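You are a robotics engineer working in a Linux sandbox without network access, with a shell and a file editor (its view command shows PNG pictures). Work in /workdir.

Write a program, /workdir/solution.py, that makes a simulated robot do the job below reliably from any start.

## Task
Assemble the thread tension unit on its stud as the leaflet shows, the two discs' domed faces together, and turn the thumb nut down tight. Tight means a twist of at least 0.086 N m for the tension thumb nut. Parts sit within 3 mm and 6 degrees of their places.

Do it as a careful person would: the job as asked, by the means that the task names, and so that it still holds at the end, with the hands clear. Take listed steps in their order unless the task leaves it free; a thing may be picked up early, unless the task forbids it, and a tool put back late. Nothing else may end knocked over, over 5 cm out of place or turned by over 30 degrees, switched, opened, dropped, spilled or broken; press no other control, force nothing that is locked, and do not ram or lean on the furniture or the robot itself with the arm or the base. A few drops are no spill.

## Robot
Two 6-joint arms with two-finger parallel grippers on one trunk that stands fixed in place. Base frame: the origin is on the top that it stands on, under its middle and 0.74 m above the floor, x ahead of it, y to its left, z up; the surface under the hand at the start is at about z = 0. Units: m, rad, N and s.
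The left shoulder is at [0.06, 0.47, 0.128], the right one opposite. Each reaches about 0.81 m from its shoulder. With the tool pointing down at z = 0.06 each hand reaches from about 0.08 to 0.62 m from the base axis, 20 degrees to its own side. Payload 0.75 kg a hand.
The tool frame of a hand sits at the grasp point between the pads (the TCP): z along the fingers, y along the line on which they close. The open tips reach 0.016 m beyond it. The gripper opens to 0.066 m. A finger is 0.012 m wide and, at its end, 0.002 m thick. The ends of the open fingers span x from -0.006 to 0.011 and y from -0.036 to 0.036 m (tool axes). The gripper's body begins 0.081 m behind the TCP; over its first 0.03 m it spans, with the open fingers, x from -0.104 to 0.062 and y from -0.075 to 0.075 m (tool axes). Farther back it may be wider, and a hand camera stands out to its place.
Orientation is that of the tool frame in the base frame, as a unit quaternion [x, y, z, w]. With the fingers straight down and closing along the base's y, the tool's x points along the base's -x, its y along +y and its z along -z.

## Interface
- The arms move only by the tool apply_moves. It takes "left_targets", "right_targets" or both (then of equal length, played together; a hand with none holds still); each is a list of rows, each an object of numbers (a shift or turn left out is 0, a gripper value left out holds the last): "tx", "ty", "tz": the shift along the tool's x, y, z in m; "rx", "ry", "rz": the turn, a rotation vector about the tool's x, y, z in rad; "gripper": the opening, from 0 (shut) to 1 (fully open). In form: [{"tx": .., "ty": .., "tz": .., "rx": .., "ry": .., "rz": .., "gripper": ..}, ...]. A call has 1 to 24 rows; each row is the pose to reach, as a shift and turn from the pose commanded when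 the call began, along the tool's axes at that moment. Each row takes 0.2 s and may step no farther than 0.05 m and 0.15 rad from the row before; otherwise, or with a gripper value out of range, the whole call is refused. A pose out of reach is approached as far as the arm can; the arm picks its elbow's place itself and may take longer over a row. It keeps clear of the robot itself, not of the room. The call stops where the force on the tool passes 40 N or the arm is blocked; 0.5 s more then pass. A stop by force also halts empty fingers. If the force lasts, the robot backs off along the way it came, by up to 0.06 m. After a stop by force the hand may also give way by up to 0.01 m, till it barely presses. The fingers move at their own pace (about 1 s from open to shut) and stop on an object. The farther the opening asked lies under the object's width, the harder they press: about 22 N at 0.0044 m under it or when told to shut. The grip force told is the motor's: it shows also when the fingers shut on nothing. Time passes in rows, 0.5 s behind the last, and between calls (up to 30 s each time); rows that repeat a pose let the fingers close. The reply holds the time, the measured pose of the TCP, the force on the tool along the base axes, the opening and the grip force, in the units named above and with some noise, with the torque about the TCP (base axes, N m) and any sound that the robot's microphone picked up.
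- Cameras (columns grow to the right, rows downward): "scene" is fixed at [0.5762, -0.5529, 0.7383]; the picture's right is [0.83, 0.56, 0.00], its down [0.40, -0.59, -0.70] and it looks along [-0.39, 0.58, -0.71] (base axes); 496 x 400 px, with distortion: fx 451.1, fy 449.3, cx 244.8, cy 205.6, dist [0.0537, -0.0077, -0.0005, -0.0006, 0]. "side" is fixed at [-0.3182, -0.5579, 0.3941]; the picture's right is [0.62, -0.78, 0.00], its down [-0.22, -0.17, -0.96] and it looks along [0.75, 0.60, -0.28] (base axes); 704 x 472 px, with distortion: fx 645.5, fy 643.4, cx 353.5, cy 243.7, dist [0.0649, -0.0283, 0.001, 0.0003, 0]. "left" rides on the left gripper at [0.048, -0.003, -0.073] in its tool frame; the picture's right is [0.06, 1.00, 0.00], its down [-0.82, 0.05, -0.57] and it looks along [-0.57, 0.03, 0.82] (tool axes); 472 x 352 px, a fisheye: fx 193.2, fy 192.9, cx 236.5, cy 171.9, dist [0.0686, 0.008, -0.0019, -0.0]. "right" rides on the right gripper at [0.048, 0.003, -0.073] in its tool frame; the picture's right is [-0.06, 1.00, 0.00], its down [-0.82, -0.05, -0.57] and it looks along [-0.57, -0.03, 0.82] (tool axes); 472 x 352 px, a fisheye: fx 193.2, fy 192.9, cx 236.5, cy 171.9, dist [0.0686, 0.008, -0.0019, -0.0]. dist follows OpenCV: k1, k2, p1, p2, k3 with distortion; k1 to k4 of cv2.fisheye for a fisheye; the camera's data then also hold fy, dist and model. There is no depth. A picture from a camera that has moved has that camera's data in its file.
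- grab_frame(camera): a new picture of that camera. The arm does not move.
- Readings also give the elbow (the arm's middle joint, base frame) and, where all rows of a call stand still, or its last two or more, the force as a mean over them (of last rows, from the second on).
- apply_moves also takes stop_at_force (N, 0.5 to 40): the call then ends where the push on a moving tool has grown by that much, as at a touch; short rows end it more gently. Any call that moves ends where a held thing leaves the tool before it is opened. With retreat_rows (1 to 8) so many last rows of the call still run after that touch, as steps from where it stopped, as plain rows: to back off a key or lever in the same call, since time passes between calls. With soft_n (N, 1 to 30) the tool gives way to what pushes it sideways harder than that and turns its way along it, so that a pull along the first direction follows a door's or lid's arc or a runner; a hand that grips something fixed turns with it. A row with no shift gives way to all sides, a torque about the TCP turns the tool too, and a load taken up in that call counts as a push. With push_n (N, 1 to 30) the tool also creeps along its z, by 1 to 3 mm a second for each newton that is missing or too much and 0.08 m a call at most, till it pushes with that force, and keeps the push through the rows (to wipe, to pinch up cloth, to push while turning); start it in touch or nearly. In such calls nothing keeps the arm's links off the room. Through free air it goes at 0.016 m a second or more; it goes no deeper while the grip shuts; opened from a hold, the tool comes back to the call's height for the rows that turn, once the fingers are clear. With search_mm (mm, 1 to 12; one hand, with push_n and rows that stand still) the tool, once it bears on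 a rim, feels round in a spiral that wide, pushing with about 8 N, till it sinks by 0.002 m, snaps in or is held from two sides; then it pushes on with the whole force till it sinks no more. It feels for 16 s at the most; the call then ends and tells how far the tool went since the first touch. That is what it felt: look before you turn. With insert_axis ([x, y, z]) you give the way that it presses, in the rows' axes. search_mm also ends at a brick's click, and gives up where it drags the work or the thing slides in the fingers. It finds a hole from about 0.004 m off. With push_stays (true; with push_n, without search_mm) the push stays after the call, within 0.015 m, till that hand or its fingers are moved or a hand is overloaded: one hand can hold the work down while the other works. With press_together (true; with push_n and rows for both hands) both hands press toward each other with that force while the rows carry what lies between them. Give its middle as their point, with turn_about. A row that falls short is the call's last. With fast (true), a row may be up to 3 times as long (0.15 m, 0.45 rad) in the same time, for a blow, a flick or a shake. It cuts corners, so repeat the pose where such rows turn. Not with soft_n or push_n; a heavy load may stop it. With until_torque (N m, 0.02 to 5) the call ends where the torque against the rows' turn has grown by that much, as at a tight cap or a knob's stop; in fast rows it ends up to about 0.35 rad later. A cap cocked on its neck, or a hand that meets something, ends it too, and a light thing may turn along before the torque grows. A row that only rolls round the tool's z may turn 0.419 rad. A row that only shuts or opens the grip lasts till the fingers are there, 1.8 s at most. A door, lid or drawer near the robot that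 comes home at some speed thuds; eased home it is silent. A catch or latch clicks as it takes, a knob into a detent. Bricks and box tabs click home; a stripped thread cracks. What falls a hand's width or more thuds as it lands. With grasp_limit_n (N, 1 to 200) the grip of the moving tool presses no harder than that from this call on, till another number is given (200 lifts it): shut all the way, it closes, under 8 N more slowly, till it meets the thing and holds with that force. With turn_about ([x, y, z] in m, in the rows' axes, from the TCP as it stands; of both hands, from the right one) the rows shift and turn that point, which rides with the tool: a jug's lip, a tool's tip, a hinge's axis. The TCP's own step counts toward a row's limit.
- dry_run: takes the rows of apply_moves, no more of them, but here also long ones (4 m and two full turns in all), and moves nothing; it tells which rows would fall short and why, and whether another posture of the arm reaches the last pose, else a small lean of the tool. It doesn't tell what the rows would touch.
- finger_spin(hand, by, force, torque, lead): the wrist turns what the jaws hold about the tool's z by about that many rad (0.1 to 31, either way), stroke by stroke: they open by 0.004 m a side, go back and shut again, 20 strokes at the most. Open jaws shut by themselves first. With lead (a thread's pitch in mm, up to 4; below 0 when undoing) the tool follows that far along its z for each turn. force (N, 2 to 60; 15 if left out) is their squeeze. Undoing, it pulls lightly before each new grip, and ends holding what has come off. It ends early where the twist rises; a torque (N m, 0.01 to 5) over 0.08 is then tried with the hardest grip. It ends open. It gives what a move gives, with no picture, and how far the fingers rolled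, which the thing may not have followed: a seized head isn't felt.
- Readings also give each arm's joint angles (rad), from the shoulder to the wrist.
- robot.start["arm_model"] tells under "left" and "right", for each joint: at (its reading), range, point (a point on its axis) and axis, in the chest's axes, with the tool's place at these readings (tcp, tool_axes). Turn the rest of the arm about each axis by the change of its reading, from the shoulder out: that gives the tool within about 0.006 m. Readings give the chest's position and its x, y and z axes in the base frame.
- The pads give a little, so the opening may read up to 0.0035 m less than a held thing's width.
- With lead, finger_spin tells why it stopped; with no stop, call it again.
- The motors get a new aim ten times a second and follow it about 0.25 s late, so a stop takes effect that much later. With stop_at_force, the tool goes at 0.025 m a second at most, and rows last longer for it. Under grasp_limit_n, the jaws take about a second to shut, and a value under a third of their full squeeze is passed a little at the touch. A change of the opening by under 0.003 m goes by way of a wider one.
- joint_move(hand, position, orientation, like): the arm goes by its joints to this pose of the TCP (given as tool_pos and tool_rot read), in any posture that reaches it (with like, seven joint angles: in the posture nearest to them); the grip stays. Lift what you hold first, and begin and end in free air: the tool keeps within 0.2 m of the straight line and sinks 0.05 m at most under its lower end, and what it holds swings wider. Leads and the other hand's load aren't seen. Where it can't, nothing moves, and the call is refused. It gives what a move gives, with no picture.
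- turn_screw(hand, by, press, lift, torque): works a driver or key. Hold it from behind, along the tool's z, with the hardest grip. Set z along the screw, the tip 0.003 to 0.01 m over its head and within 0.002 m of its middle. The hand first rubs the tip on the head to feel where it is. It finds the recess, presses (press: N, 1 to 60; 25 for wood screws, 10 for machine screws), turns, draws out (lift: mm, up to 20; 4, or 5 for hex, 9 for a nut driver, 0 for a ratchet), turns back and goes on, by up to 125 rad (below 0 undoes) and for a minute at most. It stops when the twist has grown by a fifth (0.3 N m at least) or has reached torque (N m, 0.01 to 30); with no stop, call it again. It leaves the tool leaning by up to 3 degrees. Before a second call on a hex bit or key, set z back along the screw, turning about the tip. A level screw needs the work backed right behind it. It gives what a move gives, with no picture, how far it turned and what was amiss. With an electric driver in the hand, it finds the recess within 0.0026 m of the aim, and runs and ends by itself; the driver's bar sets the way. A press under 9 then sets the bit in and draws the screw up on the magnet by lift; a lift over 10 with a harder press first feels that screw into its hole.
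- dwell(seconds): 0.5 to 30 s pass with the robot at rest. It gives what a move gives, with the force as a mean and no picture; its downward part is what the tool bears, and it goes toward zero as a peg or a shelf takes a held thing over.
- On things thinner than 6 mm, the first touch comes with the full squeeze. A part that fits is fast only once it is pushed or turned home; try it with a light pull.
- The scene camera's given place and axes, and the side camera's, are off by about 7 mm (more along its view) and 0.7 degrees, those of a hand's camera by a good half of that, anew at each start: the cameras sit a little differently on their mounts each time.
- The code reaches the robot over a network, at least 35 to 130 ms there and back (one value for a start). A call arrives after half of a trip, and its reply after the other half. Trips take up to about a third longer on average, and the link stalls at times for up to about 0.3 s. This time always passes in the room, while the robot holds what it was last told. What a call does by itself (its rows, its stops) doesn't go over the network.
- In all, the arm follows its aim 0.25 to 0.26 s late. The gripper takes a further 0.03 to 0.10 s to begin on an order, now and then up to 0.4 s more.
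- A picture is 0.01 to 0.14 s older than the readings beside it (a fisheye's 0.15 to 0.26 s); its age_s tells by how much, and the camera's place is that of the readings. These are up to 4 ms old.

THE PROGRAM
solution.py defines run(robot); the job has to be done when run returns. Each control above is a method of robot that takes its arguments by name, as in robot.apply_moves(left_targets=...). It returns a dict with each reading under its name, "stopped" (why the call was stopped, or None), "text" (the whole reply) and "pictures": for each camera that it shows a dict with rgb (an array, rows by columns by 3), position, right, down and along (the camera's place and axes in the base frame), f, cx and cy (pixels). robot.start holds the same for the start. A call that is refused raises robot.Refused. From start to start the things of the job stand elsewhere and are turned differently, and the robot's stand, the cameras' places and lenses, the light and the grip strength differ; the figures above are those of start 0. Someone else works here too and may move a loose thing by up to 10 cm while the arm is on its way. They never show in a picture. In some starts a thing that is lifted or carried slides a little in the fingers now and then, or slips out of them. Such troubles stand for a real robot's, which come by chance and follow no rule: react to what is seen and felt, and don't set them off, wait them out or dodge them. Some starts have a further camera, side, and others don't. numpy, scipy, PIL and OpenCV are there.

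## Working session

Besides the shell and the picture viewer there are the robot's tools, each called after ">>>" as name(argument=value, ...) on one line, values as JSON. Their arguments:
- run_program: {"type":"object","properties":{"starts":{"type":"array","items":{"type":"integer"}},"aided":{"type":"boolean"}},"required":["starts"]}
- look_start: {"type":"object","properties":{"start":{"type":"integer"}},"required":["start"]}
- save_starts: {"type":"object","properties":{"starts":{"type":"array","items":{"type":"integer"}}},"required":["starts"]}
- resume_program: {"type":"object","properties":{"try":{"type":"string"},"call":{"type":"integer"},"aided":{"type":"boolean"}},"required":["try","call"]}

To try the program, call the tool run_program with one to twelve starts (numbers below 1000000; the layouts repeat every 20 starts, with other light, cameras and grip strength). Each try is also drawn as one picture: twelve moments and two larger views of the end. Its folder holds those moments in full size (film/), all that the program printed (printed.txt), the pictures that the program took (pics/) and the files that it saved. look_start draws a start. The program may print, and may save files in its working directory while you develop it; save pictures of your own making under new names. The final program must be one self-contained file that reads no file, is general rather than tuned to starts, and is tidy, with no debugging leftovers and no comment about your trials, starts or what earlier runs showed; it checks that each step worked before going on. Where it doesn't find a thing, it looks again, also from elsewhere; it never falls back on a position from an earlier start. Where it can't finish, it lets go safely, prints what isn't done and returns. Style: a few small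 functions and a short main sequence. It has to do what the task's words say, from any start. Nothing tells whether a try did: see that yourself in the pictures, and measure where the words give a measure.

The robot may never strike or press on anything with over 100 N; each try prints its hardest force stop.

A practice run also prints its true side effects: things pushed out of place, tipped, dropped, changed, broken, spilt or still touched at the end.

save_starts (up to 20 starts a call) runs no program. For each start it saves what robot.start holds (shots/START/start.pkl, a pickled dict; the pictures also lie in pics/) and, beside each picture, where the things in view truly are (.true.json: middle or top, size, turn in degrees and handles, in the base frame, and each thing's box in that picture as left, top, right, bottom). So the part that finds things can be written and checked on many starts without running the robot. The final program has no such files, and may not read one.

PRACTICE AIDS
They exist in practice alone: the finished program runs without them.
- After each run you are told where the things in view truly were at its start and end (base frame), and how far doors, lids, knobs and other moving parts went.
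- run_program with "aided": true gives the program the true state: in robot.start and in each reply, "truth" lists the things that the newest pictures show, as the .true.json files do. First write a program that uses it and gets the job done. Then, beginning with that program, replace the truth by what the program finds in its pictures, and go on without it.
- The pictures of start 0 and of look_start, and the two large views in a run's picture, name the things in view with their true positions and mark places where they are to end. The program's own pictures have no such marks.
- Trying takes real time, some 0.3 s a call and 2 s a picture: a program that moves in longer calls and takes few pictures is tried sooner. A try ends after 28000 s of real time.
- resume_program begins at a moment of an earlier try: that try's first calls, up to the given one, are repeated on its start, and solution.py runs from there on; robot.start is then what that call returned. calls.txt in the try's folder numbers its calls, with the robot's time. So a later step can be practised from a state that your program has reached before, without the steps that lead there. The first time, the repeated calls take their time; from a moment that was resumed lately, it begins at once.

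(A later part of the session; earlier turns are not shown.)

View /workdir/v/a.png

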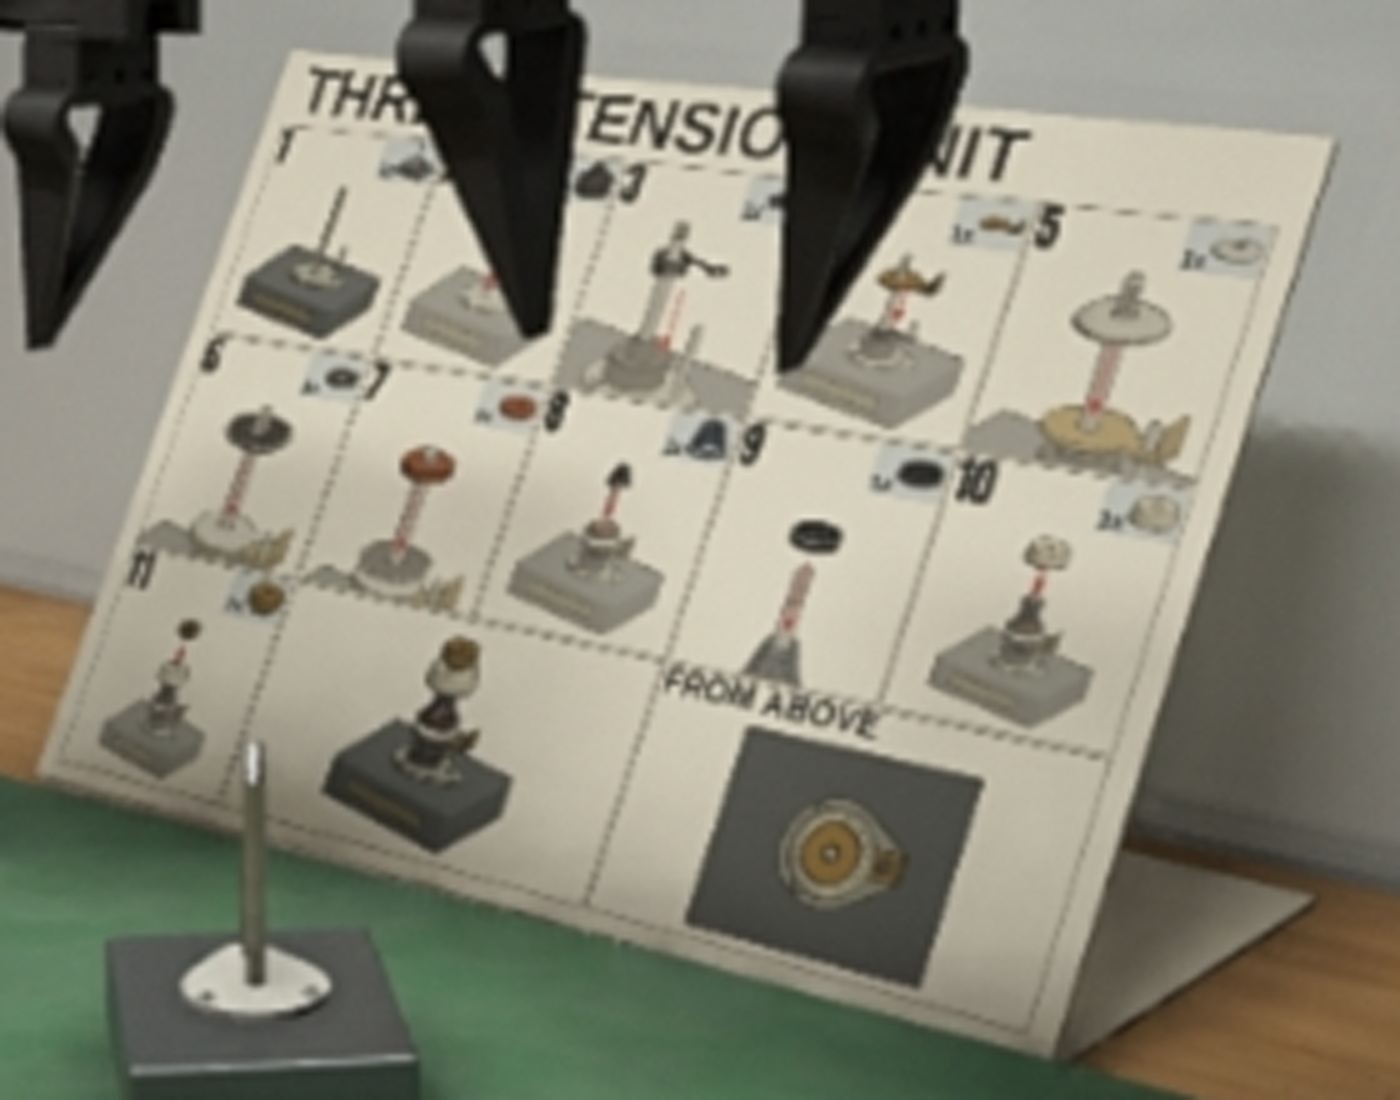

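View /workdir/v/b.png

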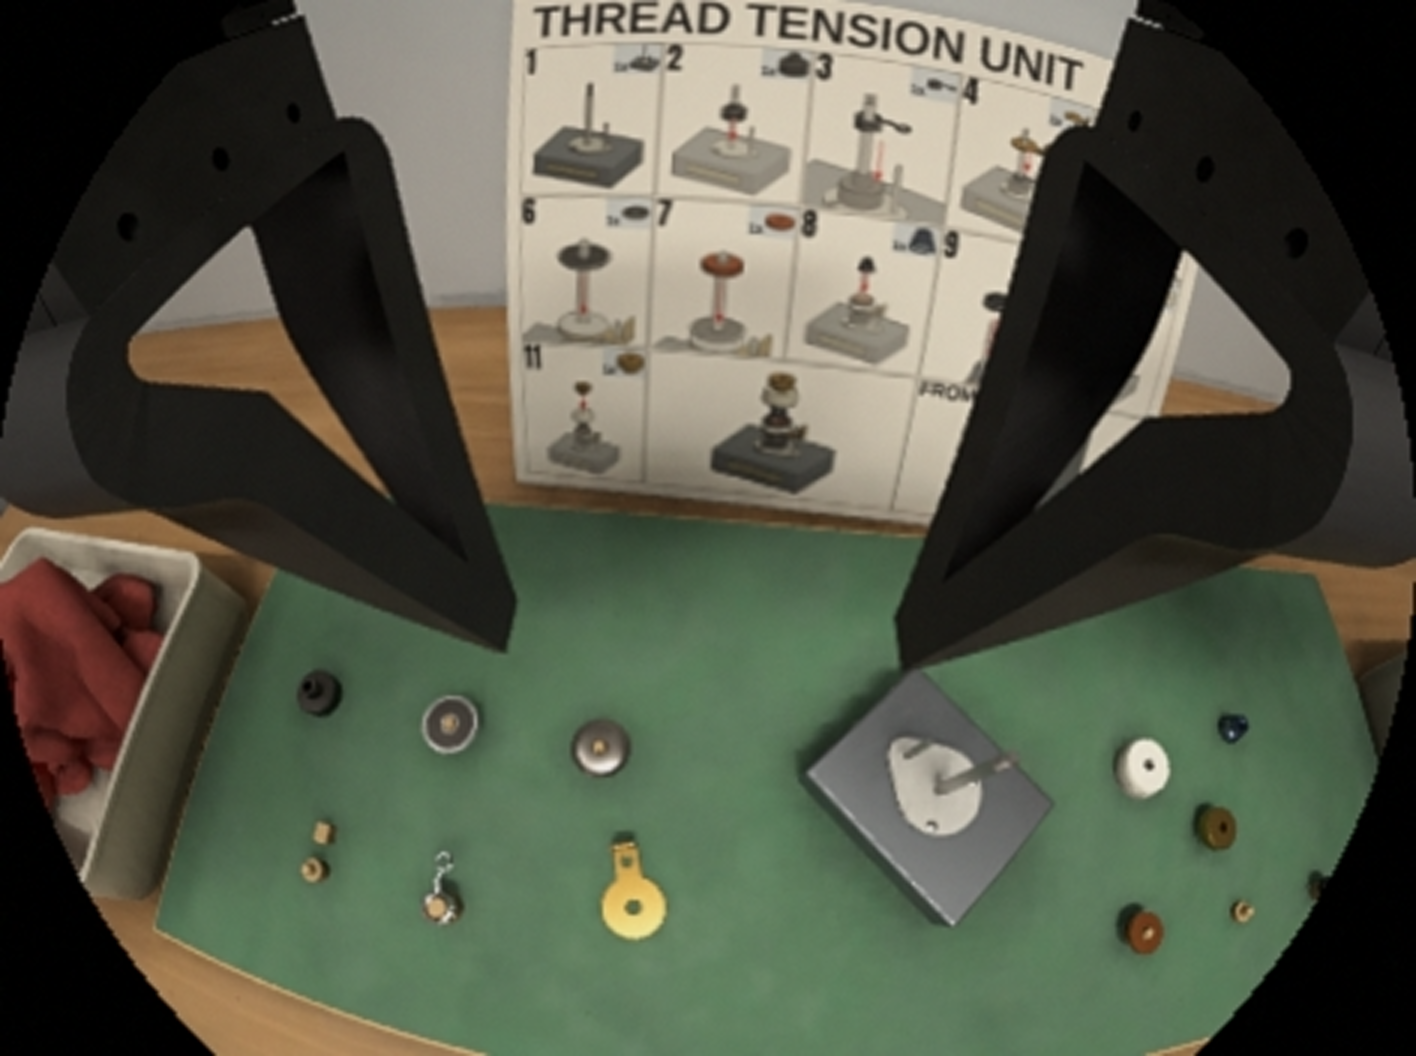

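```bash
cd /workdir; cat > tab.py <<'E'
import json,glob,pickle,sys
for s in map(int,sys.argv[1:]):
    d={}
    for f in glob.glob(f'shots/{s}/pics/*.true.json'):
        for t in json.load(open(f))['things']:
            d[t['name']]=t
    st=pickle.load(open(f'shots/{s}/start.pkl','rb'))
    o=f'{s:2d} {len(st["pictures"])}'
    for n in ['tension stud block','spring barrel','thread guard','beehive spring','tension thumb nut','numbered dial']:
        t=d.get(n)
        if not t: o+=' | none'; continue
        c=t['centre']; o+=f' |{n.split()[-1][:3]} {c[0]*1000:.0f},{c[1]*1000:.0f},{c[2]*1000:.0f} y{t["yaw"]:.0f}'+(f' T{t["tilt"]}' if t['tilt'] else '')
    print(o)
E
python3 tab.py $(seq 0 19)
```

```text
 0 4 |blo 342,-21,64 y45 |bar 359,310,21 y-114 |gua 288,117,19 y15 |spr 376,-243,19 y-127 |nut 315,-209,19 y16 |dia 355,-160,18 y-90
 1 4 |blo 317,28,64 y122 |bar 306,267,21 y131 |gua 180,18,14 y6 T19 |spr 441,-148,19 y45 |nut 204,-146,19 y28 |dia 355,-160,18 y-90
 2 4 |blo 268,15,64 y-79 |bar 420,147,21 y-115 |gua 237,355,19 y-163 |spr 356,-118,19 y-92 |nut 396,-8,19 y76 |dia 355,-160,18 y-90
 3 4 |blo 403,53,64 y178 |bar 211,31,21 y-117 |gua 184,213,13 y-115 T28 |spr 205,-65,19 y-75 |nut 300,-92,19 y6 |dia 355,-160,18 y-90
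 4 4 |blo 379,22,64 y-80 |bar 298,78,21 y125 |gua 96,237,7 y-143 |spr 420,-297,19 y102 |nut 225,-160,19 y-110 |dia 355,-160,18 y-90
 5 4 |blo 449,12,64 y-94 |bar 213,188,21 y-152 |gua 200,322,19 y-61 |spr 165,63,7 y130 T180 |nut 436,-142,19 y-86 |dia 355,-160,18 y-90
 6 4 |blo 424,-5,64 y-92 |bar 169,-157,10 y-160 T134 |gua 154,86,7 y32 |spr 266,72,19 y-137 |nut 248,-58,19 y-171 |dia 355,-160,18 y-90
 7 4 |blo 213,-67,64 y-165 |bar 366,94,21 y-43 |gua 371,42,19 y-4 |spr 287,-358,19 y-21 |nut 389,-262,19 y-152 |dia 355,-160,18 y-90
 8 4 |blo 231,36,64 y38 |bar 364,91,21 y-168 |gua 268,314,19 y-15 |spr 335,-41,19 y123 |nut 452,-30,19 y-99 |dia 355,-160,18 y-90
 9 4 |blo 355,20,64 y-136 |bar 230,72,21 y-4 |gua 210,195,19 y93 |spr 393,-85,19 y-118 |nut 438,-177,19 y-141 |dia 355,-160,18 y-90
10 4 |blo 240,44,64 y-131 |bar 368,-66,21 y-89 |gua 339,285,19 y-140 |spr 197,-231,19 y-134 |nut 184,-166,9 y81 T32 |dia 355,-160,18 y-90
11 4 |blo 208,-216,64 y8 |bar 381,307,21 y-112 |gua 112,52,7 y-34 |spr 416,-237,19 y-60 |nut 327,72,19 y163 |dia 355,-160,18 y-90
12 4 |blo 256,31,64 y88 |bar 383,14,21 y122 |gua 410,288,19 y-124 |spr 353,-240,19 y136 |nut 371,-40,19 y105 |dia 355,-160,18 y-90
13 4 |blo 341,-48,64 y100 |bar 196,-106,21 y30 |gua 130,166,7 y-36 |spr 222,-212,19 y111 |nut 256,-4,19 y50 |dia 355,-160,18 y-90
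14 4 |blo 397,45,64 y-61 |bar 380,312,21 y176 |gua 240,263,19 y-22 |spr 414,-100,19 y-49 |nut 335,-267,19 y-38 |dia 355,-160,18 y-90
15 4 |blo 408,-10,64 y-109 |bar 283,162,21 y-151 |gua 115,12,7 y178 |spr 172,-267,7 y-175 |nut 147,-212,7 y112 |dia 355,-160,18 y-90
16 4 |blo 199,-23,64 y175 |bar 363,28,21 y-52 |gua 223,258,19 y111 |spr 206,78,19 y-113 |nut 454,80,19 y39 |dia 355,-160,18 y-90
17 4 |blo 345,-33,64 y-12 |bar 453,235,21 y-86 |gua 188,271,14 y-103 T46 |spr 222,-294,19 y57 |nut 199,-96,19 y-145 |dia 355,-160,18 y-90
18 4 |blo 175,-200,61 y-102 T12 |bar 383,80,21 y-138 |gua 108,178,7 y117 |spr 179,60,7 y66 |nut 221,-43,19 y42 |dia 355,-160,18 y-90
19 4 |blo 246,59,64 y130 |bar 449,-81,21 y16 |gua 255,160,19 y-162 |spr 348,-108,19 y156 |nut 306,-324,19 y-177 |dia 355,-160,18 y-90
```

>>> look_start(start=6)

```text
time: 0.0
left_tool_pos: [0.324, 0.1444, 0.2858]
left_tool_rot: [0.001, 1.0, 0.004, -0.004]
left_ft_force: [0.6, 0.2, -0.4]
left_wrist_torque: [-0.03, -0.01, -0.02]
left_width: 0.066
left_gripper_force: 0.0
left_joint angles: [0.888, 0.253, 0.0, 1.042, 0.002, 1.859, 0.888]
left_elbow: [0.1425, 0.3678, 0.4034]
right_tool_pos: [0.3134, -0.1648, 0.2346]
right_tool_rot: [-0.001, 1.0, -0.003, -0.003]
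right_ft_force: [-0.2, 0.7, -0.3]
right_wrist_torque: [-0.01, -0.01, -0.02]
right_width: 0.0659
right_gripper_force: 0.0
right_joint angles: [0.876, 0.134, 0.0, 1.381, 0.002, 1.637, 0.874]
right_elbow: [0.1225, -0.392, 0.4166]
chest position: [-0.0002, 0.0001, 0.1281]
chest axes: [[1.0, 0.0, 0.0], [0.0, 1.0, 0.0], [0.0, 0.0, 1.0]]
pictures: runs/002_start6/pics/000_scene.png, runs/002_start6/pics/000_right.png, runs/002_start6/pics/000_left.png, runs/002_start6/pics/000_side.png
```

```bash
cd /workdir; python3 -c "
import pickle,cv2,numpy as np
ims=[]
for s in [1,5,6,11,15,18]:
    st=pickle.load(open(f'shots/{s}/start.pkl','rb'))
    im=st['pictures']['side']['rgb'][...,::-1].copy()
    cv2.putText(im,str(s),(5,20),0,0.7,(0,255,255),2)
    ims.append(im)
cv2.imwrite('v/a.png',np.vstack([np.hstack(ims[i:i+2]) for i in (0,2,4)]))
"
```

```text
(no output)
```

View /workdir/v/a.png

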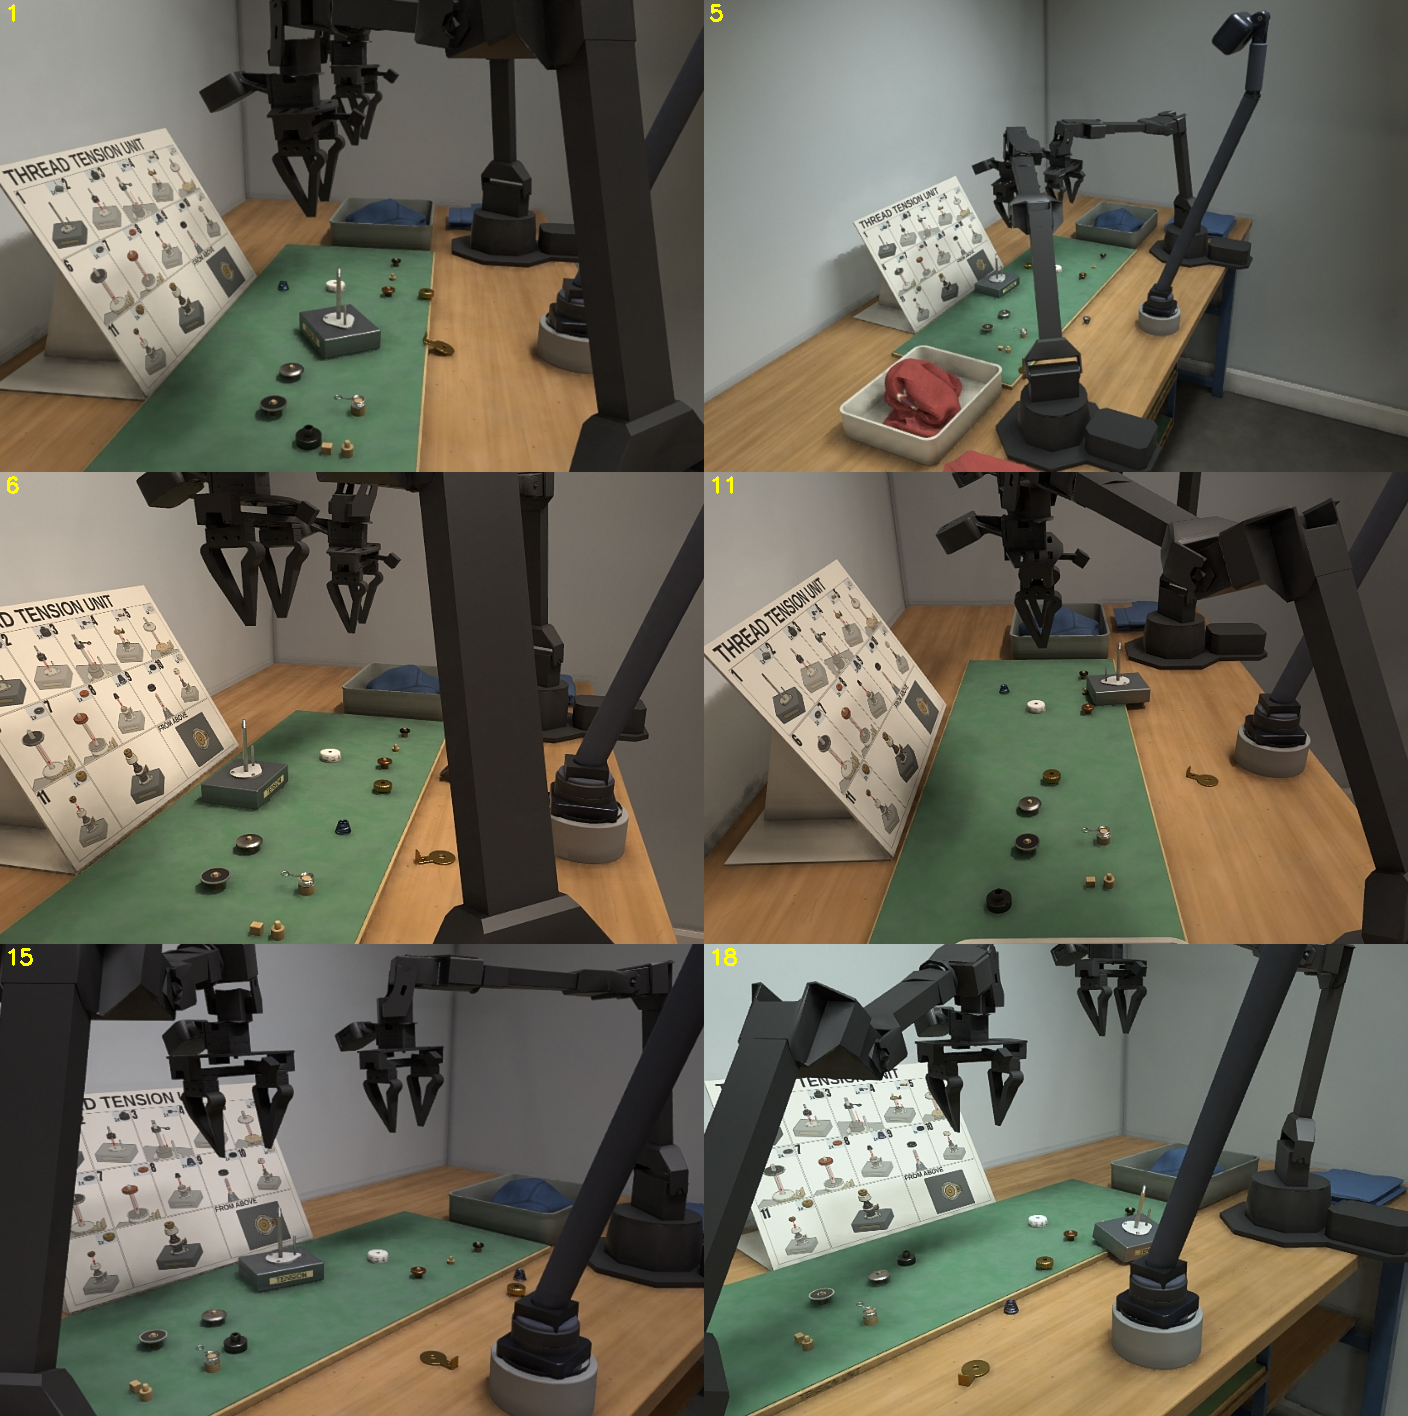

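```bash
cd /workdir; mkdir -p dev; cat > dev/base.py <<'E'
import time, pickle
import numpy as np, cv2
from scipy.spatial.transform import Rotation as Rot
np.set_printoptions(precision=4, suppress=True, linewidth=160)
DOWN = np.diag([-1.0, 1.0, -1.0])
def rz(a): return Rot.from_euler('z', a).as_matrix()
def ry(a): return Rot.from_euler('y', a).as_matrix()
def rx(a): return Rot.from_euler('x', a).as_matrix()
class Arm:
    def __init__(s, robot, name):
        s.robot, s.name = robot, name
        s.read(robot.start)
        s.cp, s.cR = s.p.copy(), s.R.copy()
    def read(s, r):
        s.r = r
        s.p = np.array(r[s.name + '_tool_pos']); s.R = Rot.from_quat(r[s.name + '_tool_rot']).as_matrix()
        s.f = np.array(r[s.name + '_ft_force']); s.w = r[s.name + '_width']; s.q = np.array(r[s.name + '_joint angles'])
    def go(s, p=None, R=None, grip=None, step=0.03, hold=0, **kw):
        p = s.cp if p is None else np.array(p, float); R = s.cR if R is None else R
        n = int(max(1, np.ceil(np.linalg.norm(p - s.cp) / step), np.ceil(Rot.from_matrix(s.cR.T @ R).magnitude() / 0.13)))
        while True:
            k = min(n, 24 - hold)
            d = s.cR.T @ (p - s.cp) * k / n; rv = Rot.from_matrix(s.cR.T @ R).as_rotvec() * k / n
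            rows = []
            for i in list(range(1, k + 1)) + [k] * hold:
                row = dict(zip(('tx', 'ty', 'tz', 'rx', 'ry', 'rz'), map(float, np.r_[d, rv] * i / k)))
                if grip is not None: row['gripper'] = float(grip)
                rows.append(row)
            s.read(s.robot.apply_moves(**{s.name + '_targets': rows}, **kw))
            s.cp = s.cp + s.cR @ d; s.cR = s.cR @ Rot.from_rotvec(rv).as_matrix()
            n -= k
            if n == 0 or s.r['stopped']: return s.r
    def show(s, tag=''):
        print(tag, 't', s.r['time'], 'p', s.p * 1000, 'err', (s.p - s.cp) * 1000, 'rot', np.degrees(Rot.from_matrix(s.R @ s.cR.T).as_rotvec()).round(2), 'f', s.f, 'w', s.w, s.r['stopped'])
E
cat dev/base.py > solution.py; cat >> solution.py <<'E'
def run(robot):
    L, R = Arm(robot, 'left'), Arm(robot, 'right')
    t=time.time()
    r = R.go([0.3,-0.35,0.25]); print(r['text']); print(r.keys(), list(r['pictures']), time.time()-t); R.show()
    for z,x in ((0.20,0.60),(0.13,0.555),(0.07,0.51)):
        for y in (0.15,0.02,-0.11):
            L.go([x-0.035,y,z+0.025], ry(-0.35)@DOWN); L.show()
            t=time.time(); g = robot.grab_frame(camera='left'); print(g.keys(), time.time()-t)
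    print(g['text'])
    print(robot.dry_run(left_targets=[{'tx':0.1}])['text'])
E
```

```text
(no output)
```

>>> run_program(starts=[0], aided=true)

```text
start 0: the program ran to its end; ended at 18 s after 20 calls; force stops 0; side effects: none; picture: runs/003_start0/film.png
truly, at the start (base frame, m): tension stud block middle [0.342, -0.021, 0.064], turned 45.0 degrees; spring barrel middle [0.359, 0.31, 0.021], turned -114.0 degrees; check spring middle [0.274, 0.205, 0.025], turned 0.0 degrees; thread guard middle [0.288, 0.117, 0.019], turned 15.0 degrees; tension disc middle [0.355, 0.14, 0.023], turned -90.0 degrees; tension disc middle [0.355, 0.22, 0.023], turned -90.0 degrees; release washer middle [0.265, -0.145, 0.023], turned -90.0 degrees; beehive spring middle [0.376, -0.243, 0.019], turned -127.0 degrees; stop washer middle [0.265, -0.3, 0.023], turned -90.0 degrees; numbered dial middle [0.355, -0.16, 0.018], turned -90.0 degrees; tension thumb nut middle [0.315, -0.209, 0.019], turned 16.0 degrees; tension unit board middle [0.35, -0.01, 0.014], turned -90.0 degrees; tension unit leaflet middle [0.615, 0.02, 0.133], turned -92.0 degrees; blue shorts middle [0.296, -0.545, 0.031]; grey mending basket middle [0.31, -0.544, 0.03], turned -90.0 degrees
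truly, at the end (base frame, m): tension stud block middle [0.342, -0.021, 0.064], turned 45.0 degrees; spring barrel middle [0.359, 0.31, 0.021], turned -114.0 degrees; check spring middle [0.274, 0.205, 0.025], turned 0.0 degrees; thread guard middle [0.288, 0.117, 0.019], turned 15.0 degrees; tension disc middle [0.355, 0.14, 0.023], turned -90.0 degrees; tension disc middle [0.355, 0.22, 0.023], turned -90.0 degrees; release washer middle [0.265, -0.145, 0.023], turned -90.0 degrees; beehive spring middle [0.376, -0.243, 0.019], turned -127.0 degrees; stop washer middle [0.265, -0.3, 0.023], turned -90.0 degrees; numbered dial middle [0.355, -0.16, 0.018], turned -90.0 degrees; tension thumb nut middle [0.315, -0.209, 0.019], turned 16.0 degrees; tension unit leaflet middle [0.615, 0.02, 0.133], turned -92.0 degrees; tension unit board middle [0.35, -0.01, 0.014], turned -90.0 degrees; blue shorts middle [0.296, -0.545, 0.031]; grey mending basket middle [0.31, -0.544, 0.03], turned -90.0 degrees; red t-shirt middle [0.315, 0.526, 0.036]
[0.0363, -0.4823, 0.4347]
right joints allow a turn about the tool's z of: [2.443, -3.491]
chest position: [-0.0, 0.0002, 0.1281]
chest axes: [[1.0, 0.0, 0.0], [0.0, 1.0, 0.0], [0.0, 0.0, 1.0]]
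dict_keys(['stopped', 'text', 'time', 'left_tool_pos', 'left_tool_rot', 'left_ft_force', 'left_wrist_torque', 'left_width', 'left_gripper_force', 'left_joint angles', 'left_elbow', 'right_tool_pos', 'right_tool_rot', 'right_ft_force', 'right_wrist_torque', 'right_width', 'right_gripper_force', 'right_joint angles', 'right_elbow', "right joints allow a turn about the tool's z of", 'chest position', 'chest axes', 'truth', 'pictures']) [] 0.8920001983642578
 t 2.0 p [ 302.5 -348.   248.3] err [ 2.5  2.  -1.7] rot [0.11 0.69 0.11] f [3.  3.2 2.5] w 0.0661 None
 t 4.2 p [543.3 143.7 228.2] err [-21.7  -6.3   3.2] rot [-0.64  2.   -0.35] f [-2.8  2.4 -1.2] w 0.0659 None
dict_keys(['stopped', 'text', 'taken', 'truth', 'pictures']) 0.9156839847564697
 t 5.0 p [543.4 143.7 228.4] err [-21.6 123.7   3.4] rot [-0.77  1.86 -0.25] f [-3.3  2.2 -1.5] w 0.0659 None
dict_keys(['stopped', 'text', 'taken', 'truth', 'pictures']) 0.8102295398712158
 t 5.9 p [543.8 142.5 227. ] err [-21.2 252.5   2. ] rot [-0.66  1.86 -0.23] f [-3.2  3.4 -0.4] w 0.0659 None
dict_keys(['stopped', 'text', 'taken', 'truth', 'pictures']) 0.6237359046936035
 t 8.7 p [496.1 401.1 144.4] err [-23.9 251.1 -10.6] rot [-0.52  3.37 -0.33] f [ 4.3 -2.2  0.6] w 0.0659 None
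dict_keys(['stopped', 'text', 'taken', 'truth', 'pictures']) 0.8042230606079102
 t 10.4 p [494.2 272.7 153.7] err [-25.8 252.7  -1.3] rot [-0.9   1.86 -0.16] f [-5.3  2.6 -2.4] w 0.0659 None
dict_keys(['stopped', 'text', 'taken', 'truth', 'pictures']) 0.8987915515899658
 t 12.1 p [495.4 142.9 155.1] err [-24.6 252.9   0.1] rot [-0.52  1.86 -0.33] f [-4.9  4.9 -1.7] w 0.0659 None
dict_keys(['stopped', 'text', 'taken', 'truth', 'pictures']) 0.7374312877655029
 t 14.8 p [448.  403.   87.4] err [-27.  253.   -7.6] rot [-0.52  3.14 -0.33] f [ 4.7 -0.2 -0.2] w 0.0659 None
dict_keys(['stopped', 'text', 'taken', 'truth', 'pictures']) 0.8152410984039307
 t 16.4 p [445.4 273.3  99.3] err [-29.6 253.3   4.3] rot [-0.81  1.75 -0.03] f [-3.6  2.1 -1.1] w 0.0659 None
dict_keys(['stopped', 'text', 'taken', 'truth', 'pictures']) 0.8429746627807617
 t 18.1 p [450.  142.8 100.7] err [-25.  252.8   5.7] rot [-0.52  1.86 -0.33] f [-3.5  3.8 -0.4] w 0.0659 None
dict_keys(['stopped', 'text', 'taken', 'truth', 'pictures']) 0.7192649841308594
taken
every row is in reach
```

```bash
cd /workdir; ls runs/003_start0 runs/003_start0/pics | head -60; cat runs/003_start0/calls.txt | head -5; head -c 1200 runs/003_start0/printed.txt; python3 -c "
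import cv2,glob,numpy as np
fs=sorted(glob.glob('runs/003_start0/pics/*left.png'))
print(fs)
ims=[cv2.imread(f)[::-1,::-1] for f in fs]
cv2.imwrite('v/a.png',np.hstack([cv2.resize(ims[i][:,90:390],None,fx=2.6,fy=2.6,interpolation=cv2.INTER_CUBIC) for i in (1,-4)]))
"
```

```text
runs/003_start0:
calls.txt
film
film.png
pics
printed.txt
solution.py

runs/003_start0/pics:
000_left.json
000_left.png
000_right.json
000_right.png
000_scene.json
000_scene.png
000_side.json
000_side.png
003_left.json
003_left.png
006_left.json
006_left.png
008_left.json
008_left.png
010_left.json
010_left.png
013_left.json
013_left.png
015_left.json
015_left.png
017_left.json
017_left.png
020_left.json
020_left.png
022_left.json
022_left.png
1 2.0 s apply_moves
2 4.2 s apply_moves
3 4.3 s grab_frame
4 5.0 s apply_moves
5 5.1 s grab_frame
time: 2.0
left_tool_pos: [0.3435, 0.087, 0.2323]
left_tool_rot: [0.0, 1.0, 0.005, -0.003]
left_ft_force: [2.8, -3.5, 2.7]
left_wrist_torque: [0.12, 0.07, -0.02]
left_width: 0.0659
left_gripper_force: 0.2
left_joint angles: [0.934, 0.454, 0.0, 0.915, 0.0, 1.785, 0.932]
left_elbow: [0.1678, 0.3189, 0.371]
right_tool_pos: [0.3025, -0.348, 0.2483]
right_tool_rot: [-0.001, 1.0, -0.003, -0.009]
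right_ft_force: [3.0, 3.2, 2.5]
right_wrist_torque: [-0.04, 0.09, 0.0]
right_width: 0.0661
right_gripper_force: 0.0
right_joint angles: [0.463, -0.276, 0.0, 1.796, 0.003, 1.641, 0.461]
right_elbow: [0.0363, -0.4823, 0.4347]
right joints allow a turn about the tool's z of: [2.443, -3.491]
chest position: [-0.0, 0.0002, 0.1281]
chest axes: [[1.0, 0.0, 0.0], [0.0, 1.0, 0.0], [0.0, 0.0, 1.0]]
dict_keys(['stopped', 'text', 'time', 'left_tool_pos', 'left_tool_rot', 'left_ft_force', 'left_wrist_torque', 'left_width', 'left_gripper_force', 'left_joint angles', 'left_elbow', 'right_tool_pos', 'right_tool_rot', 'right_ft_force', 'right_wrist_torque', 'right_width', 'right_gripper_force', 'right_joint angles', 'right_elbow', "right joints allow a turn about the tool's z of", 'chest position', 'chest axes', '['runs/003_start0/pics/000_left.png', 'runs/003_start0/pics/003_left.png', 'runs/003_start0/pics/006_left.png', 'runs/003_start0/pics/008_left.png', 'runs/003_start0/pics/010_left.png', 'runs/003_start0/pics/013_left.png', 'runs/003_start0/pics/015_left.png', 'runs/003_start0/pics/017_left.png', 'runs/003_start0/pics/020_left.png', 'runs/003_start0/pics/022_left.png']
```

View /workdir/v/a.png

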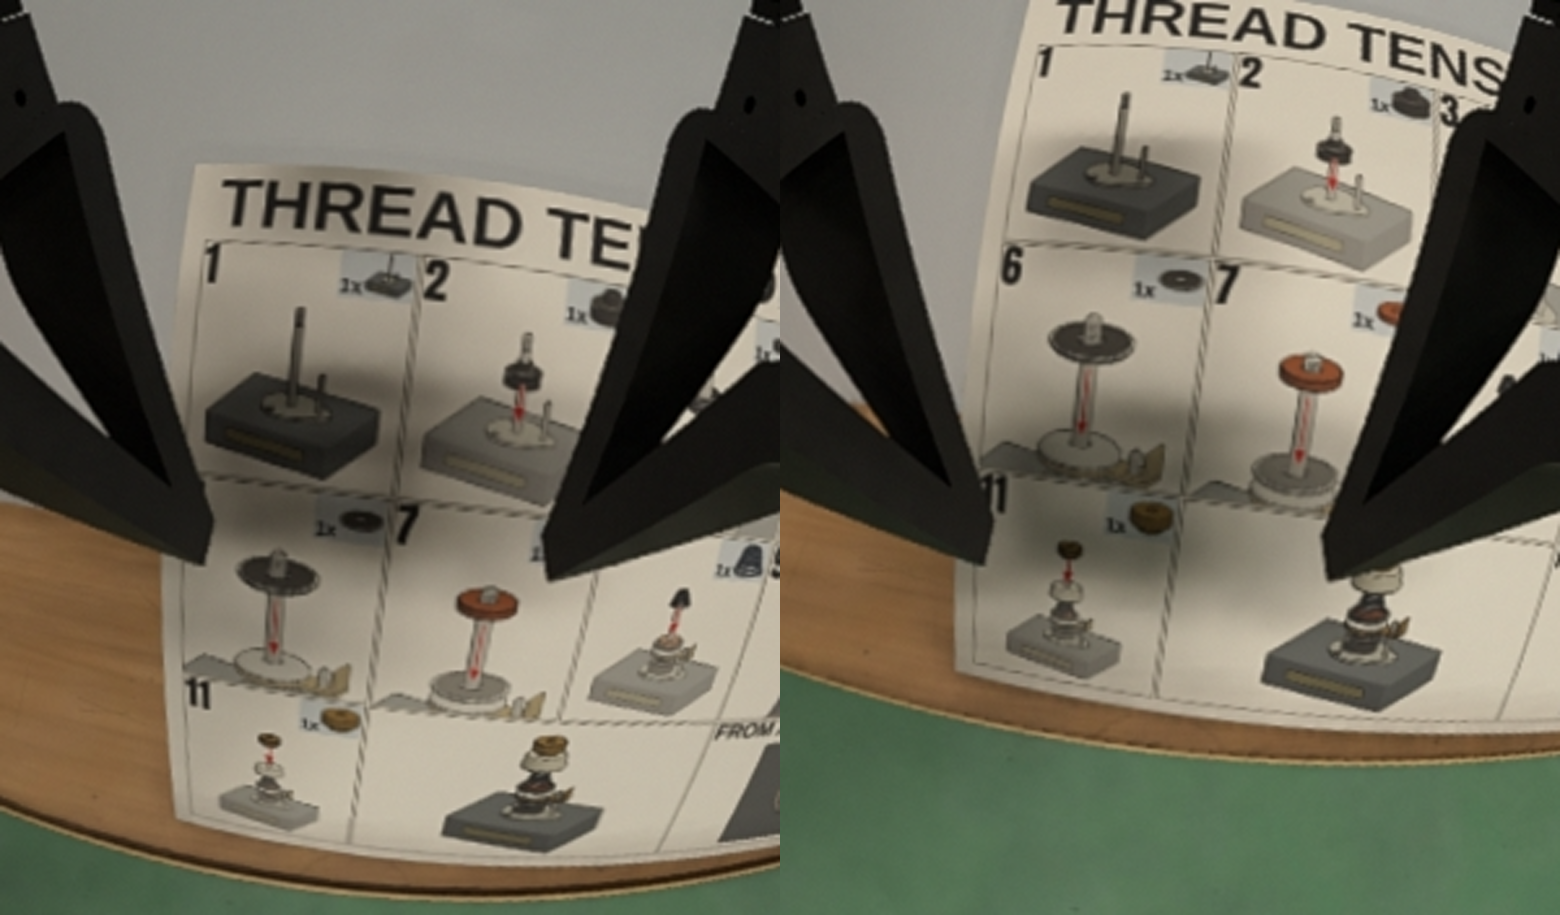

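```bash
cd /workdir; cat >> dev/base.py <<'E'
class Kin:
    def __init__(s, start, name):
        m = start['arm_model'][name]; J = [0, 1, 3, 4, 5, 6]
        c = np.array(start['chest position'])
        s.at = np.array(m['at'])[J]; s.lim = np.array(m['range'])[J]
        s.pt = np.array(m['point'])[J] + c; s.ax = np.array(m['axis'])[J]; s.ax /= np.linalg.norm(s.ax, axis=1)[:, None]
        s.p0 = np.array(m['tcp']) + c; s.R0 = Rot.from_matrix(np.array(m['tool_axes']).T).as_matrix()
    def fk(s, q):
        R, t = np.eye(3), np.zeros(3); P, A = [], []
        for d, pt, ax in zip(q - s.at, s.pt, s.ax):
            P.append(R @ pt + t); A.append(R @ ax)
            E = cv2.Rodrigues(ax * d)[0]; t = t + R @ (pt - E @ pt); R = R @ E
        p = R @ s.p0 + t; P, A = np.array(P), np.array(A)
        return p, R @ s.R0, np.vstack([np.cross(A, p - P).T, A.T])
    def ik(s, p, R, q):
        q = q.copy()
        for i in range(60):
            p1, R1, J = s.fk(q); e = np.r_[p - p1, 0.2 * cv2.Rodrigues(R @ R1.T)[0].ravel()]
            if np.abs(e).max() < 1e-5: return q
            J[3:] *= 0.2; d = np.linalg.solve(J.T @ J + 1e-5 * np.eye(6), J.T @ e)
            q = np.clip(q + d * min(1, 0.3 / np.abs(d).max()), s.lim[:, 0], s.lim[:, 1])
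        return None
E
cat > dev/t1.py <<'E'
exec(open('dev/base.py').read())
st=pickle.load(open('shots/0/start.pkl','rb'))
K=Kin(st,'right'); print(K.fk(np.array([0.463, -0.276, 1.796, 0.003, 1.641, 0.461]))[:2])
for s in range(3):
    st=pickle.load(open(f'shots/{s}/start.pkl','rb'))
    for n in ('left','right'):
        K=Kin(st,n); p,R,J=K.fk(np.zeros(6)); print(s,n,p,R.ravel(), J[3:].T.ravel())
K=Kin(st,'left')
for tilt in (0,0.3,0.5,0.7):
  for z in (0.03,0.14,0.2):
    rs=[r for r in np.arange(0.05,0.8,0.01) if K.ik(np.array([0.06+r*0.6,0.47-r*0.8,z]), rz(np.arctan2(-.8,.6))@ry(-tilt)@DOWN, K.at*[1,1,1,1,1,0]) is not None]
    print(tilt,z,rs[0],rs[-1])
E
python3 dev/t1.py
```

```text
(array([ 0.3026, -0.3481,  0.2485]), array([[-0.9998, -0.0015, -0.0179],
       [-0.0014,  1.    , -0.0059],
       [ 0.0179, -0.0059, -0.9998]]))
0 left [0.1193 0.4701 0.9278] [ 1.      0.0009 -0.0009 -0.0009  1.     -0.0001  0.0009  0.0001  1.    ] [ 0.      0.     -1.     -0.0001  1.      0.     -0.0001  1.     -0.      0.     -0.0001 -1.     -0.0001  1.      0.      0.0001  0.0001 -1.    ]
0 right [ 0.1195 -0.4698  0.9278] [ 1.     -0.0008 -0.0008  0.0008  1.      0.      0.0008 -0.      1.    ] [ 0.      0.      1.     -0.      1.      0.     -0.      1.     -0.     -0.      0.      1.     -0.0001  1.     -0.     -0.      0.      1.    ]
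1 left [0.1195 0.4702 0.9279] [ 1.      0.0008 -0.0008 -0.0008  1.      0.0001  0.0008 -0.0001  1.    ] [ 0.      0.     -1.      0.      1.      0.      0.      1.     -0.      0.0001  0.     -1.     -0.      1.     -0.0001 -0.     -0.0001 -1.    ]
1 right [ 0.1197 -0.47    0.9279] [ 1.     -0.0007 -0.0007  0.0007  1.     -0.0001  0.0007  0.0001  1.    ] [ 0.      0.      1.     -0.      1.      0.     -0.      1.      0.      0.     -0.      1.      0.      1.      0.      0.0001 -0.0001  1.    ]
2 left [0.1197 0.4701 0.9276] [ 1.      0.0007 -0.0007 -0.0007  1.      0.      0.0007 -0.      1.    ] [ 0.      0.     -1.      0.      1.      0.      0.      1.      0.     -0.0001  0.     -1.      0.      1.     -0.     -0.0001 -0.     -1.    ]
2 right [ 0.1197 -0.4698  0.9278] [ 1.     -0.0006 -0.0006  0.0006  1.      0.0002  0.0006 -0.0002  1.    ] [ 0.      0.      1.      0.0001  1.      0.      0.0001  1.     -0.      0.0002  0.      1.      0.0001  1.     -0.      0.0002  0.0001  1.    ]
0 0.03 0.05 0.5900000000000002
0 0.14 0.05 0.5600000000000002
0 0.2 0.05 0.5400000000000001
0.3 0.03 0.05 0.6500000000000001
0.3 0.14 0.05 0.6200000000000001
0.3 0.2 0.05 0.6000000000000002
0.5 0.03 0.08000000000000002 0.6900000000000002
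0.5 0.14 0.05 0.6700000000000002
0.5 0.2 0.05 0.6400000000000001
0.7 0.03 0.18000000000000005 0.7300000000000002
0.7 0.14 0.07 0.7100000000000002
0.7 0.2 0.05 0.6900000000000002
```

```bash
cd /workdir; cat >> dev/base.py <<'E'
J6 = [0, 1, 3, 4, 5, 6]
def snap(robot, arm, tag, log):
    g = robot.grab_frame(camera=arm.name)
    log.append(dict(tag=tag, arm=arm.name, pic=g['pictures'][arm.name], q=arm.q[J6], p=arm.p, R=arm.R, w=arm.w, truth=g.get('truth'), f=arm.f))
    return g['pictures'][arm.name]
def heading(name, p):
    return np.arctan2(p[1] - (0.47 if name == 'left' else -0.47), p[0] - 0.06)
E
cat dev/base.py > solution.py; cat >> solution.py <<'E'
def run(robot):
    L, R = Arm(robot, 'left'), Arm(robot, 'right'); log=[]
    K = {n: Kin(robot.start, n) for n in ('left','right')}
    def to(A, p, Rm):
        p=np.array(p)
        if K[A.name].ik(p, Rm, A.q[J6]) is None: print('unreach', p); return False
        A.go(p, Rm, hold=3); A.show(); return True
    R.go([0.3,-0.35,0.25])
    n=np.array([-0.81,0,0.59])
    for tag,c in (('p3',[0.665,0.075,0.2]),('p4',[0.665,0.02,0.2]),('fin',[0.56,0.11,0.055]),('abv',[0.56,0.0,0.055])):
        p=np.array(c)+n*0.045
        h=heading('left',p)
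        to(L,[0.45,0.15,0.22],rz(h*0.7)@ry(-0.8)@DOWN)
        if to(L,p,rz(h*0.7)@ry(-1.0 if c[2]>0.1 else -0.6)@DOWN): snap(robot,L,tag,log)
    to(L,[0.45,0.15,0.22],rz(h*0.7)@ry(-0.8)@DOWN)
    to(L,[0.3,0.3,0.2],DOWN)
    for tag,c in (('p10',[0.61,-0.08,0.13]),('p5',[0.665,-0.08,0.2]),('abv',[0.56,-0.03,0.055])):
        p=np.array(c)+n*0.045
        h=heading('right',p)
        to(R,[0.45,-0.15,0.22],rz(h*0.7)@ry(-0.8)@DOWN)
        if to(R,p,rz(h*0.7)@ry(-1.0 if c[2]>0.15 else -0.7)@DOWN): snap(robot,R,tag,log)
    pickle.dump(log,open('log.pkl','wb'))
E
```

```text
(no output)
```

>>> run_program(starts=[5], aided=true)

```text
start 5: the program ran to its end; ended at 45 s after 24 calls; force stops 0; side effects: none; picture: runs/004_start5/film.png
truly, at the start (base frame, m): tension stud block middle [0.449, 0.012, 0.064], turned -94.0 degrees; spring barrel middle [0.213, 0.188, 0.021], turned -152.0 degrees; check spring middle [0.274, 0.205, 0.025], turned 0.0 degrees; thread guard middle [0.2, 0.322, 0.019], turned -61.0 degrees; tension disc middle [0.355, 0.14, 0.023], turned -90.0 degrees; tension disc middle [0.355, 0.22, 0.023], turned -90.0 degrees; release washer middle [0.265, -0.145, 0.023], turned -90.0 degrees; beehive spring middle [0.165, 0.063, 0.007], turned 130.0 degrees; stop washer middle [0.265, -0.3, 0.023], turned -90.0 degrees; numbered dial middle [0.355, -0.16, 0.018], turned -90.0 degrees; tension thumb nut middle [0.436, -0.142, 0.019], turned -86.0 degrees; tension unit board middle [0.35, -0.01, 0.014], turned -90.0 degrees; tension unit leaflet middle [0.609, 0.077, 0.133], turned -90.0 degrees; blue shorts middle [0.296, -0.545, 0.031]
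truly, at the end (base frame, m): tension stud block middle [0.445, 0.037, 0.064], turned -99.0 degrees; spring barrel middle [0.213, 0.188, 0.021], turned -152.0 degrees; check spring middle [0.274, 0.205, 0.025], turned 0.0 degrees; thread guard middle [0.2, 0.322, 0.019], turned -61.0 degrees; tension disc middle [0.355, 0.14, 0.023], turned -90.0 degrees; tension disc middle [0.355, 0.22, 0.023], turned -90.0 degrees; release washer middle [0.265, -0.145, 0.023], turned -90.0 degrees; beehive spring middle [0.165, 0.063, 0.007], turned 130.0 degrees; stop washer middle [0.265, -0.3, 0.023], turned -90.0 degrees; numbered dial middle [0.355, -0.16, 0.018], turned -90.0 degrees; tension thumb nut middle [0.436, -0.142, 0.019], turned -86.0 degrees; tension unit leaflet middle [0.627, 0.072, 0.133], turned -91.0 degrees; tension unit board middle [0.35, -0.01, 0.014], turned -90.0 degrees; red t-shirt middle [0.315, 0.525, 0.036]; cream mending basket middle [0.31, 0.524, 0.03], turned -90.0 degrees
 t 4.6 p [450.4 148.3 210.2] err [ 0.4 -1.7 -9.8] rot [0.36 1.18 0.09] f [ 3.4 -4.2  0.5] w 0.0663 None
 t 7.2 p [626.4  74.8 231.4] err [-2.15 -0.2   4.85] rot [-0.55  0.3  -0.32] f [-7.7  6.  -1.6] w 0.0663 None
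 t 10.0 p [454.4 149.5 213.4] err [ 4.4 -0.5 -6.6] rot [ 0.33  0.54 -0.05] f [ 3.3 -3.7 -0.7] w 0.0663 None
 t 12.8 p [626.   19.9 230.7] err [-2.55 -0.1   4.15] rot [-0.63  0.47 -0.03] f [-8.2  7.  -2.7] w 0.0663 None
 t 15.7 p [453.9 148.8 212.2] err [ 3.9 -1.2 -7.8] rot [0.25 0.71 0.15] f [ 4.7 -4.6  0.4] w 0.0663 None
 t 18.1 p [520.3 109.7  84.2] err [-3.25 -0.3   2.65] rot [-0.39  0.06 -0.02] f [-3.7  4.2 -1. ] w 0.0663 None
 t 20.7 p [453.1 149.7 212.8] err [ 3.1 -0.3 -7.2] rot [-0.01  0.86  0.17] f [ 4.9 -3.3 -0.2] w 0.0663 None
 t 23.5 p [523.3   2.1  84.8] err [-0.25  2.1   3.25] rot [-0.26  0.11  0.1 ] f [-6.4  5.2 -0.4] w 0.0663 None
 t 26.4 p [450.9 149.7 210.8] err [ 0.9 -0.3 -9.2] rot [0.45 1.   0.1 ] f [ 3.9 -4.2  0.3] w 0.0663 None
 t 29.2 p [302.3 299.1 199.2] err [ 2.3 -0.9 -0.8] rot [-0.34  0.23 -0.34] f [ 3.7 -1.2  0. ] w 0.0663 None
 t 32.2 p [ 447.9 -154.8  221.4] err [-2.1 -4.8  1.4] rot [-0.13  0.31 -0.11] f [-2.9 -4.3 -1.2] w 0.0661 None
 t 34.7 p [571.3 -80.9 159. ] err [-2.25 -0.9   2.45] rot [-0.05 -0.12  0.12] f [-6.6 -5.4 -1.1] w 0.0661 None
 t 37.2 p [ 453.7 -148.5  211. ] err [ 3.7  1.5 -9. ] rot [-0.96  0.94 -0.12] f [4.5 3.1 0.8] w 0.0661 None
 t 39.8 p [625.  -80.2 229.4] err [-3.55 -0.2   2.85] rot [0.08 0.35 0.18] f [-5.7 -4.7 -0.5] w 0.0661 None
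 t 42.6 p [ 453.8 -149.1  212.7] err [ 3.8  0.9 -7.3] rot [-0.52  0.59 -0.13] f [4.8 2.3 0.3] w 0.0661 None
 t 45.2 p [524.5 -34.8  83.8] err [ 0.95 -4.8   2.25] rot [ 0.24  0.07 -0.37] f [-4.8 -5.7 -0.4] w 0.0661 None
```

```bash
cd /workdir; ls runs/004_start5; python3 -c "
import cv2,glob,numpy as np,pickle
log=pickle.load(open('runs/004_start5/log.pkl','rb'))
ims=[l['pic']['rgb'][::-1,::-1,::-1] for l in log]
print([l['tag'] for l in log])
f=lambda i:cv2.resize(ims[i][40:300,130:350],None,fx=2.4,fy=2.4,interpolation=cv2.INTER_CUBIC)
cv2.imwrite('v/a.png',np.vstack([np.hstack([f(i) for i in (0,1,2)]),np.hstack([f(i) for i in (3,4,6)])]))
"
```

```text
calls.txt
film
film.png
log.pkl
pics
printed.txt
solution.py
['p3', 'p4', 'fin', 'abv', 'p10', 'p5', 'abv']
```

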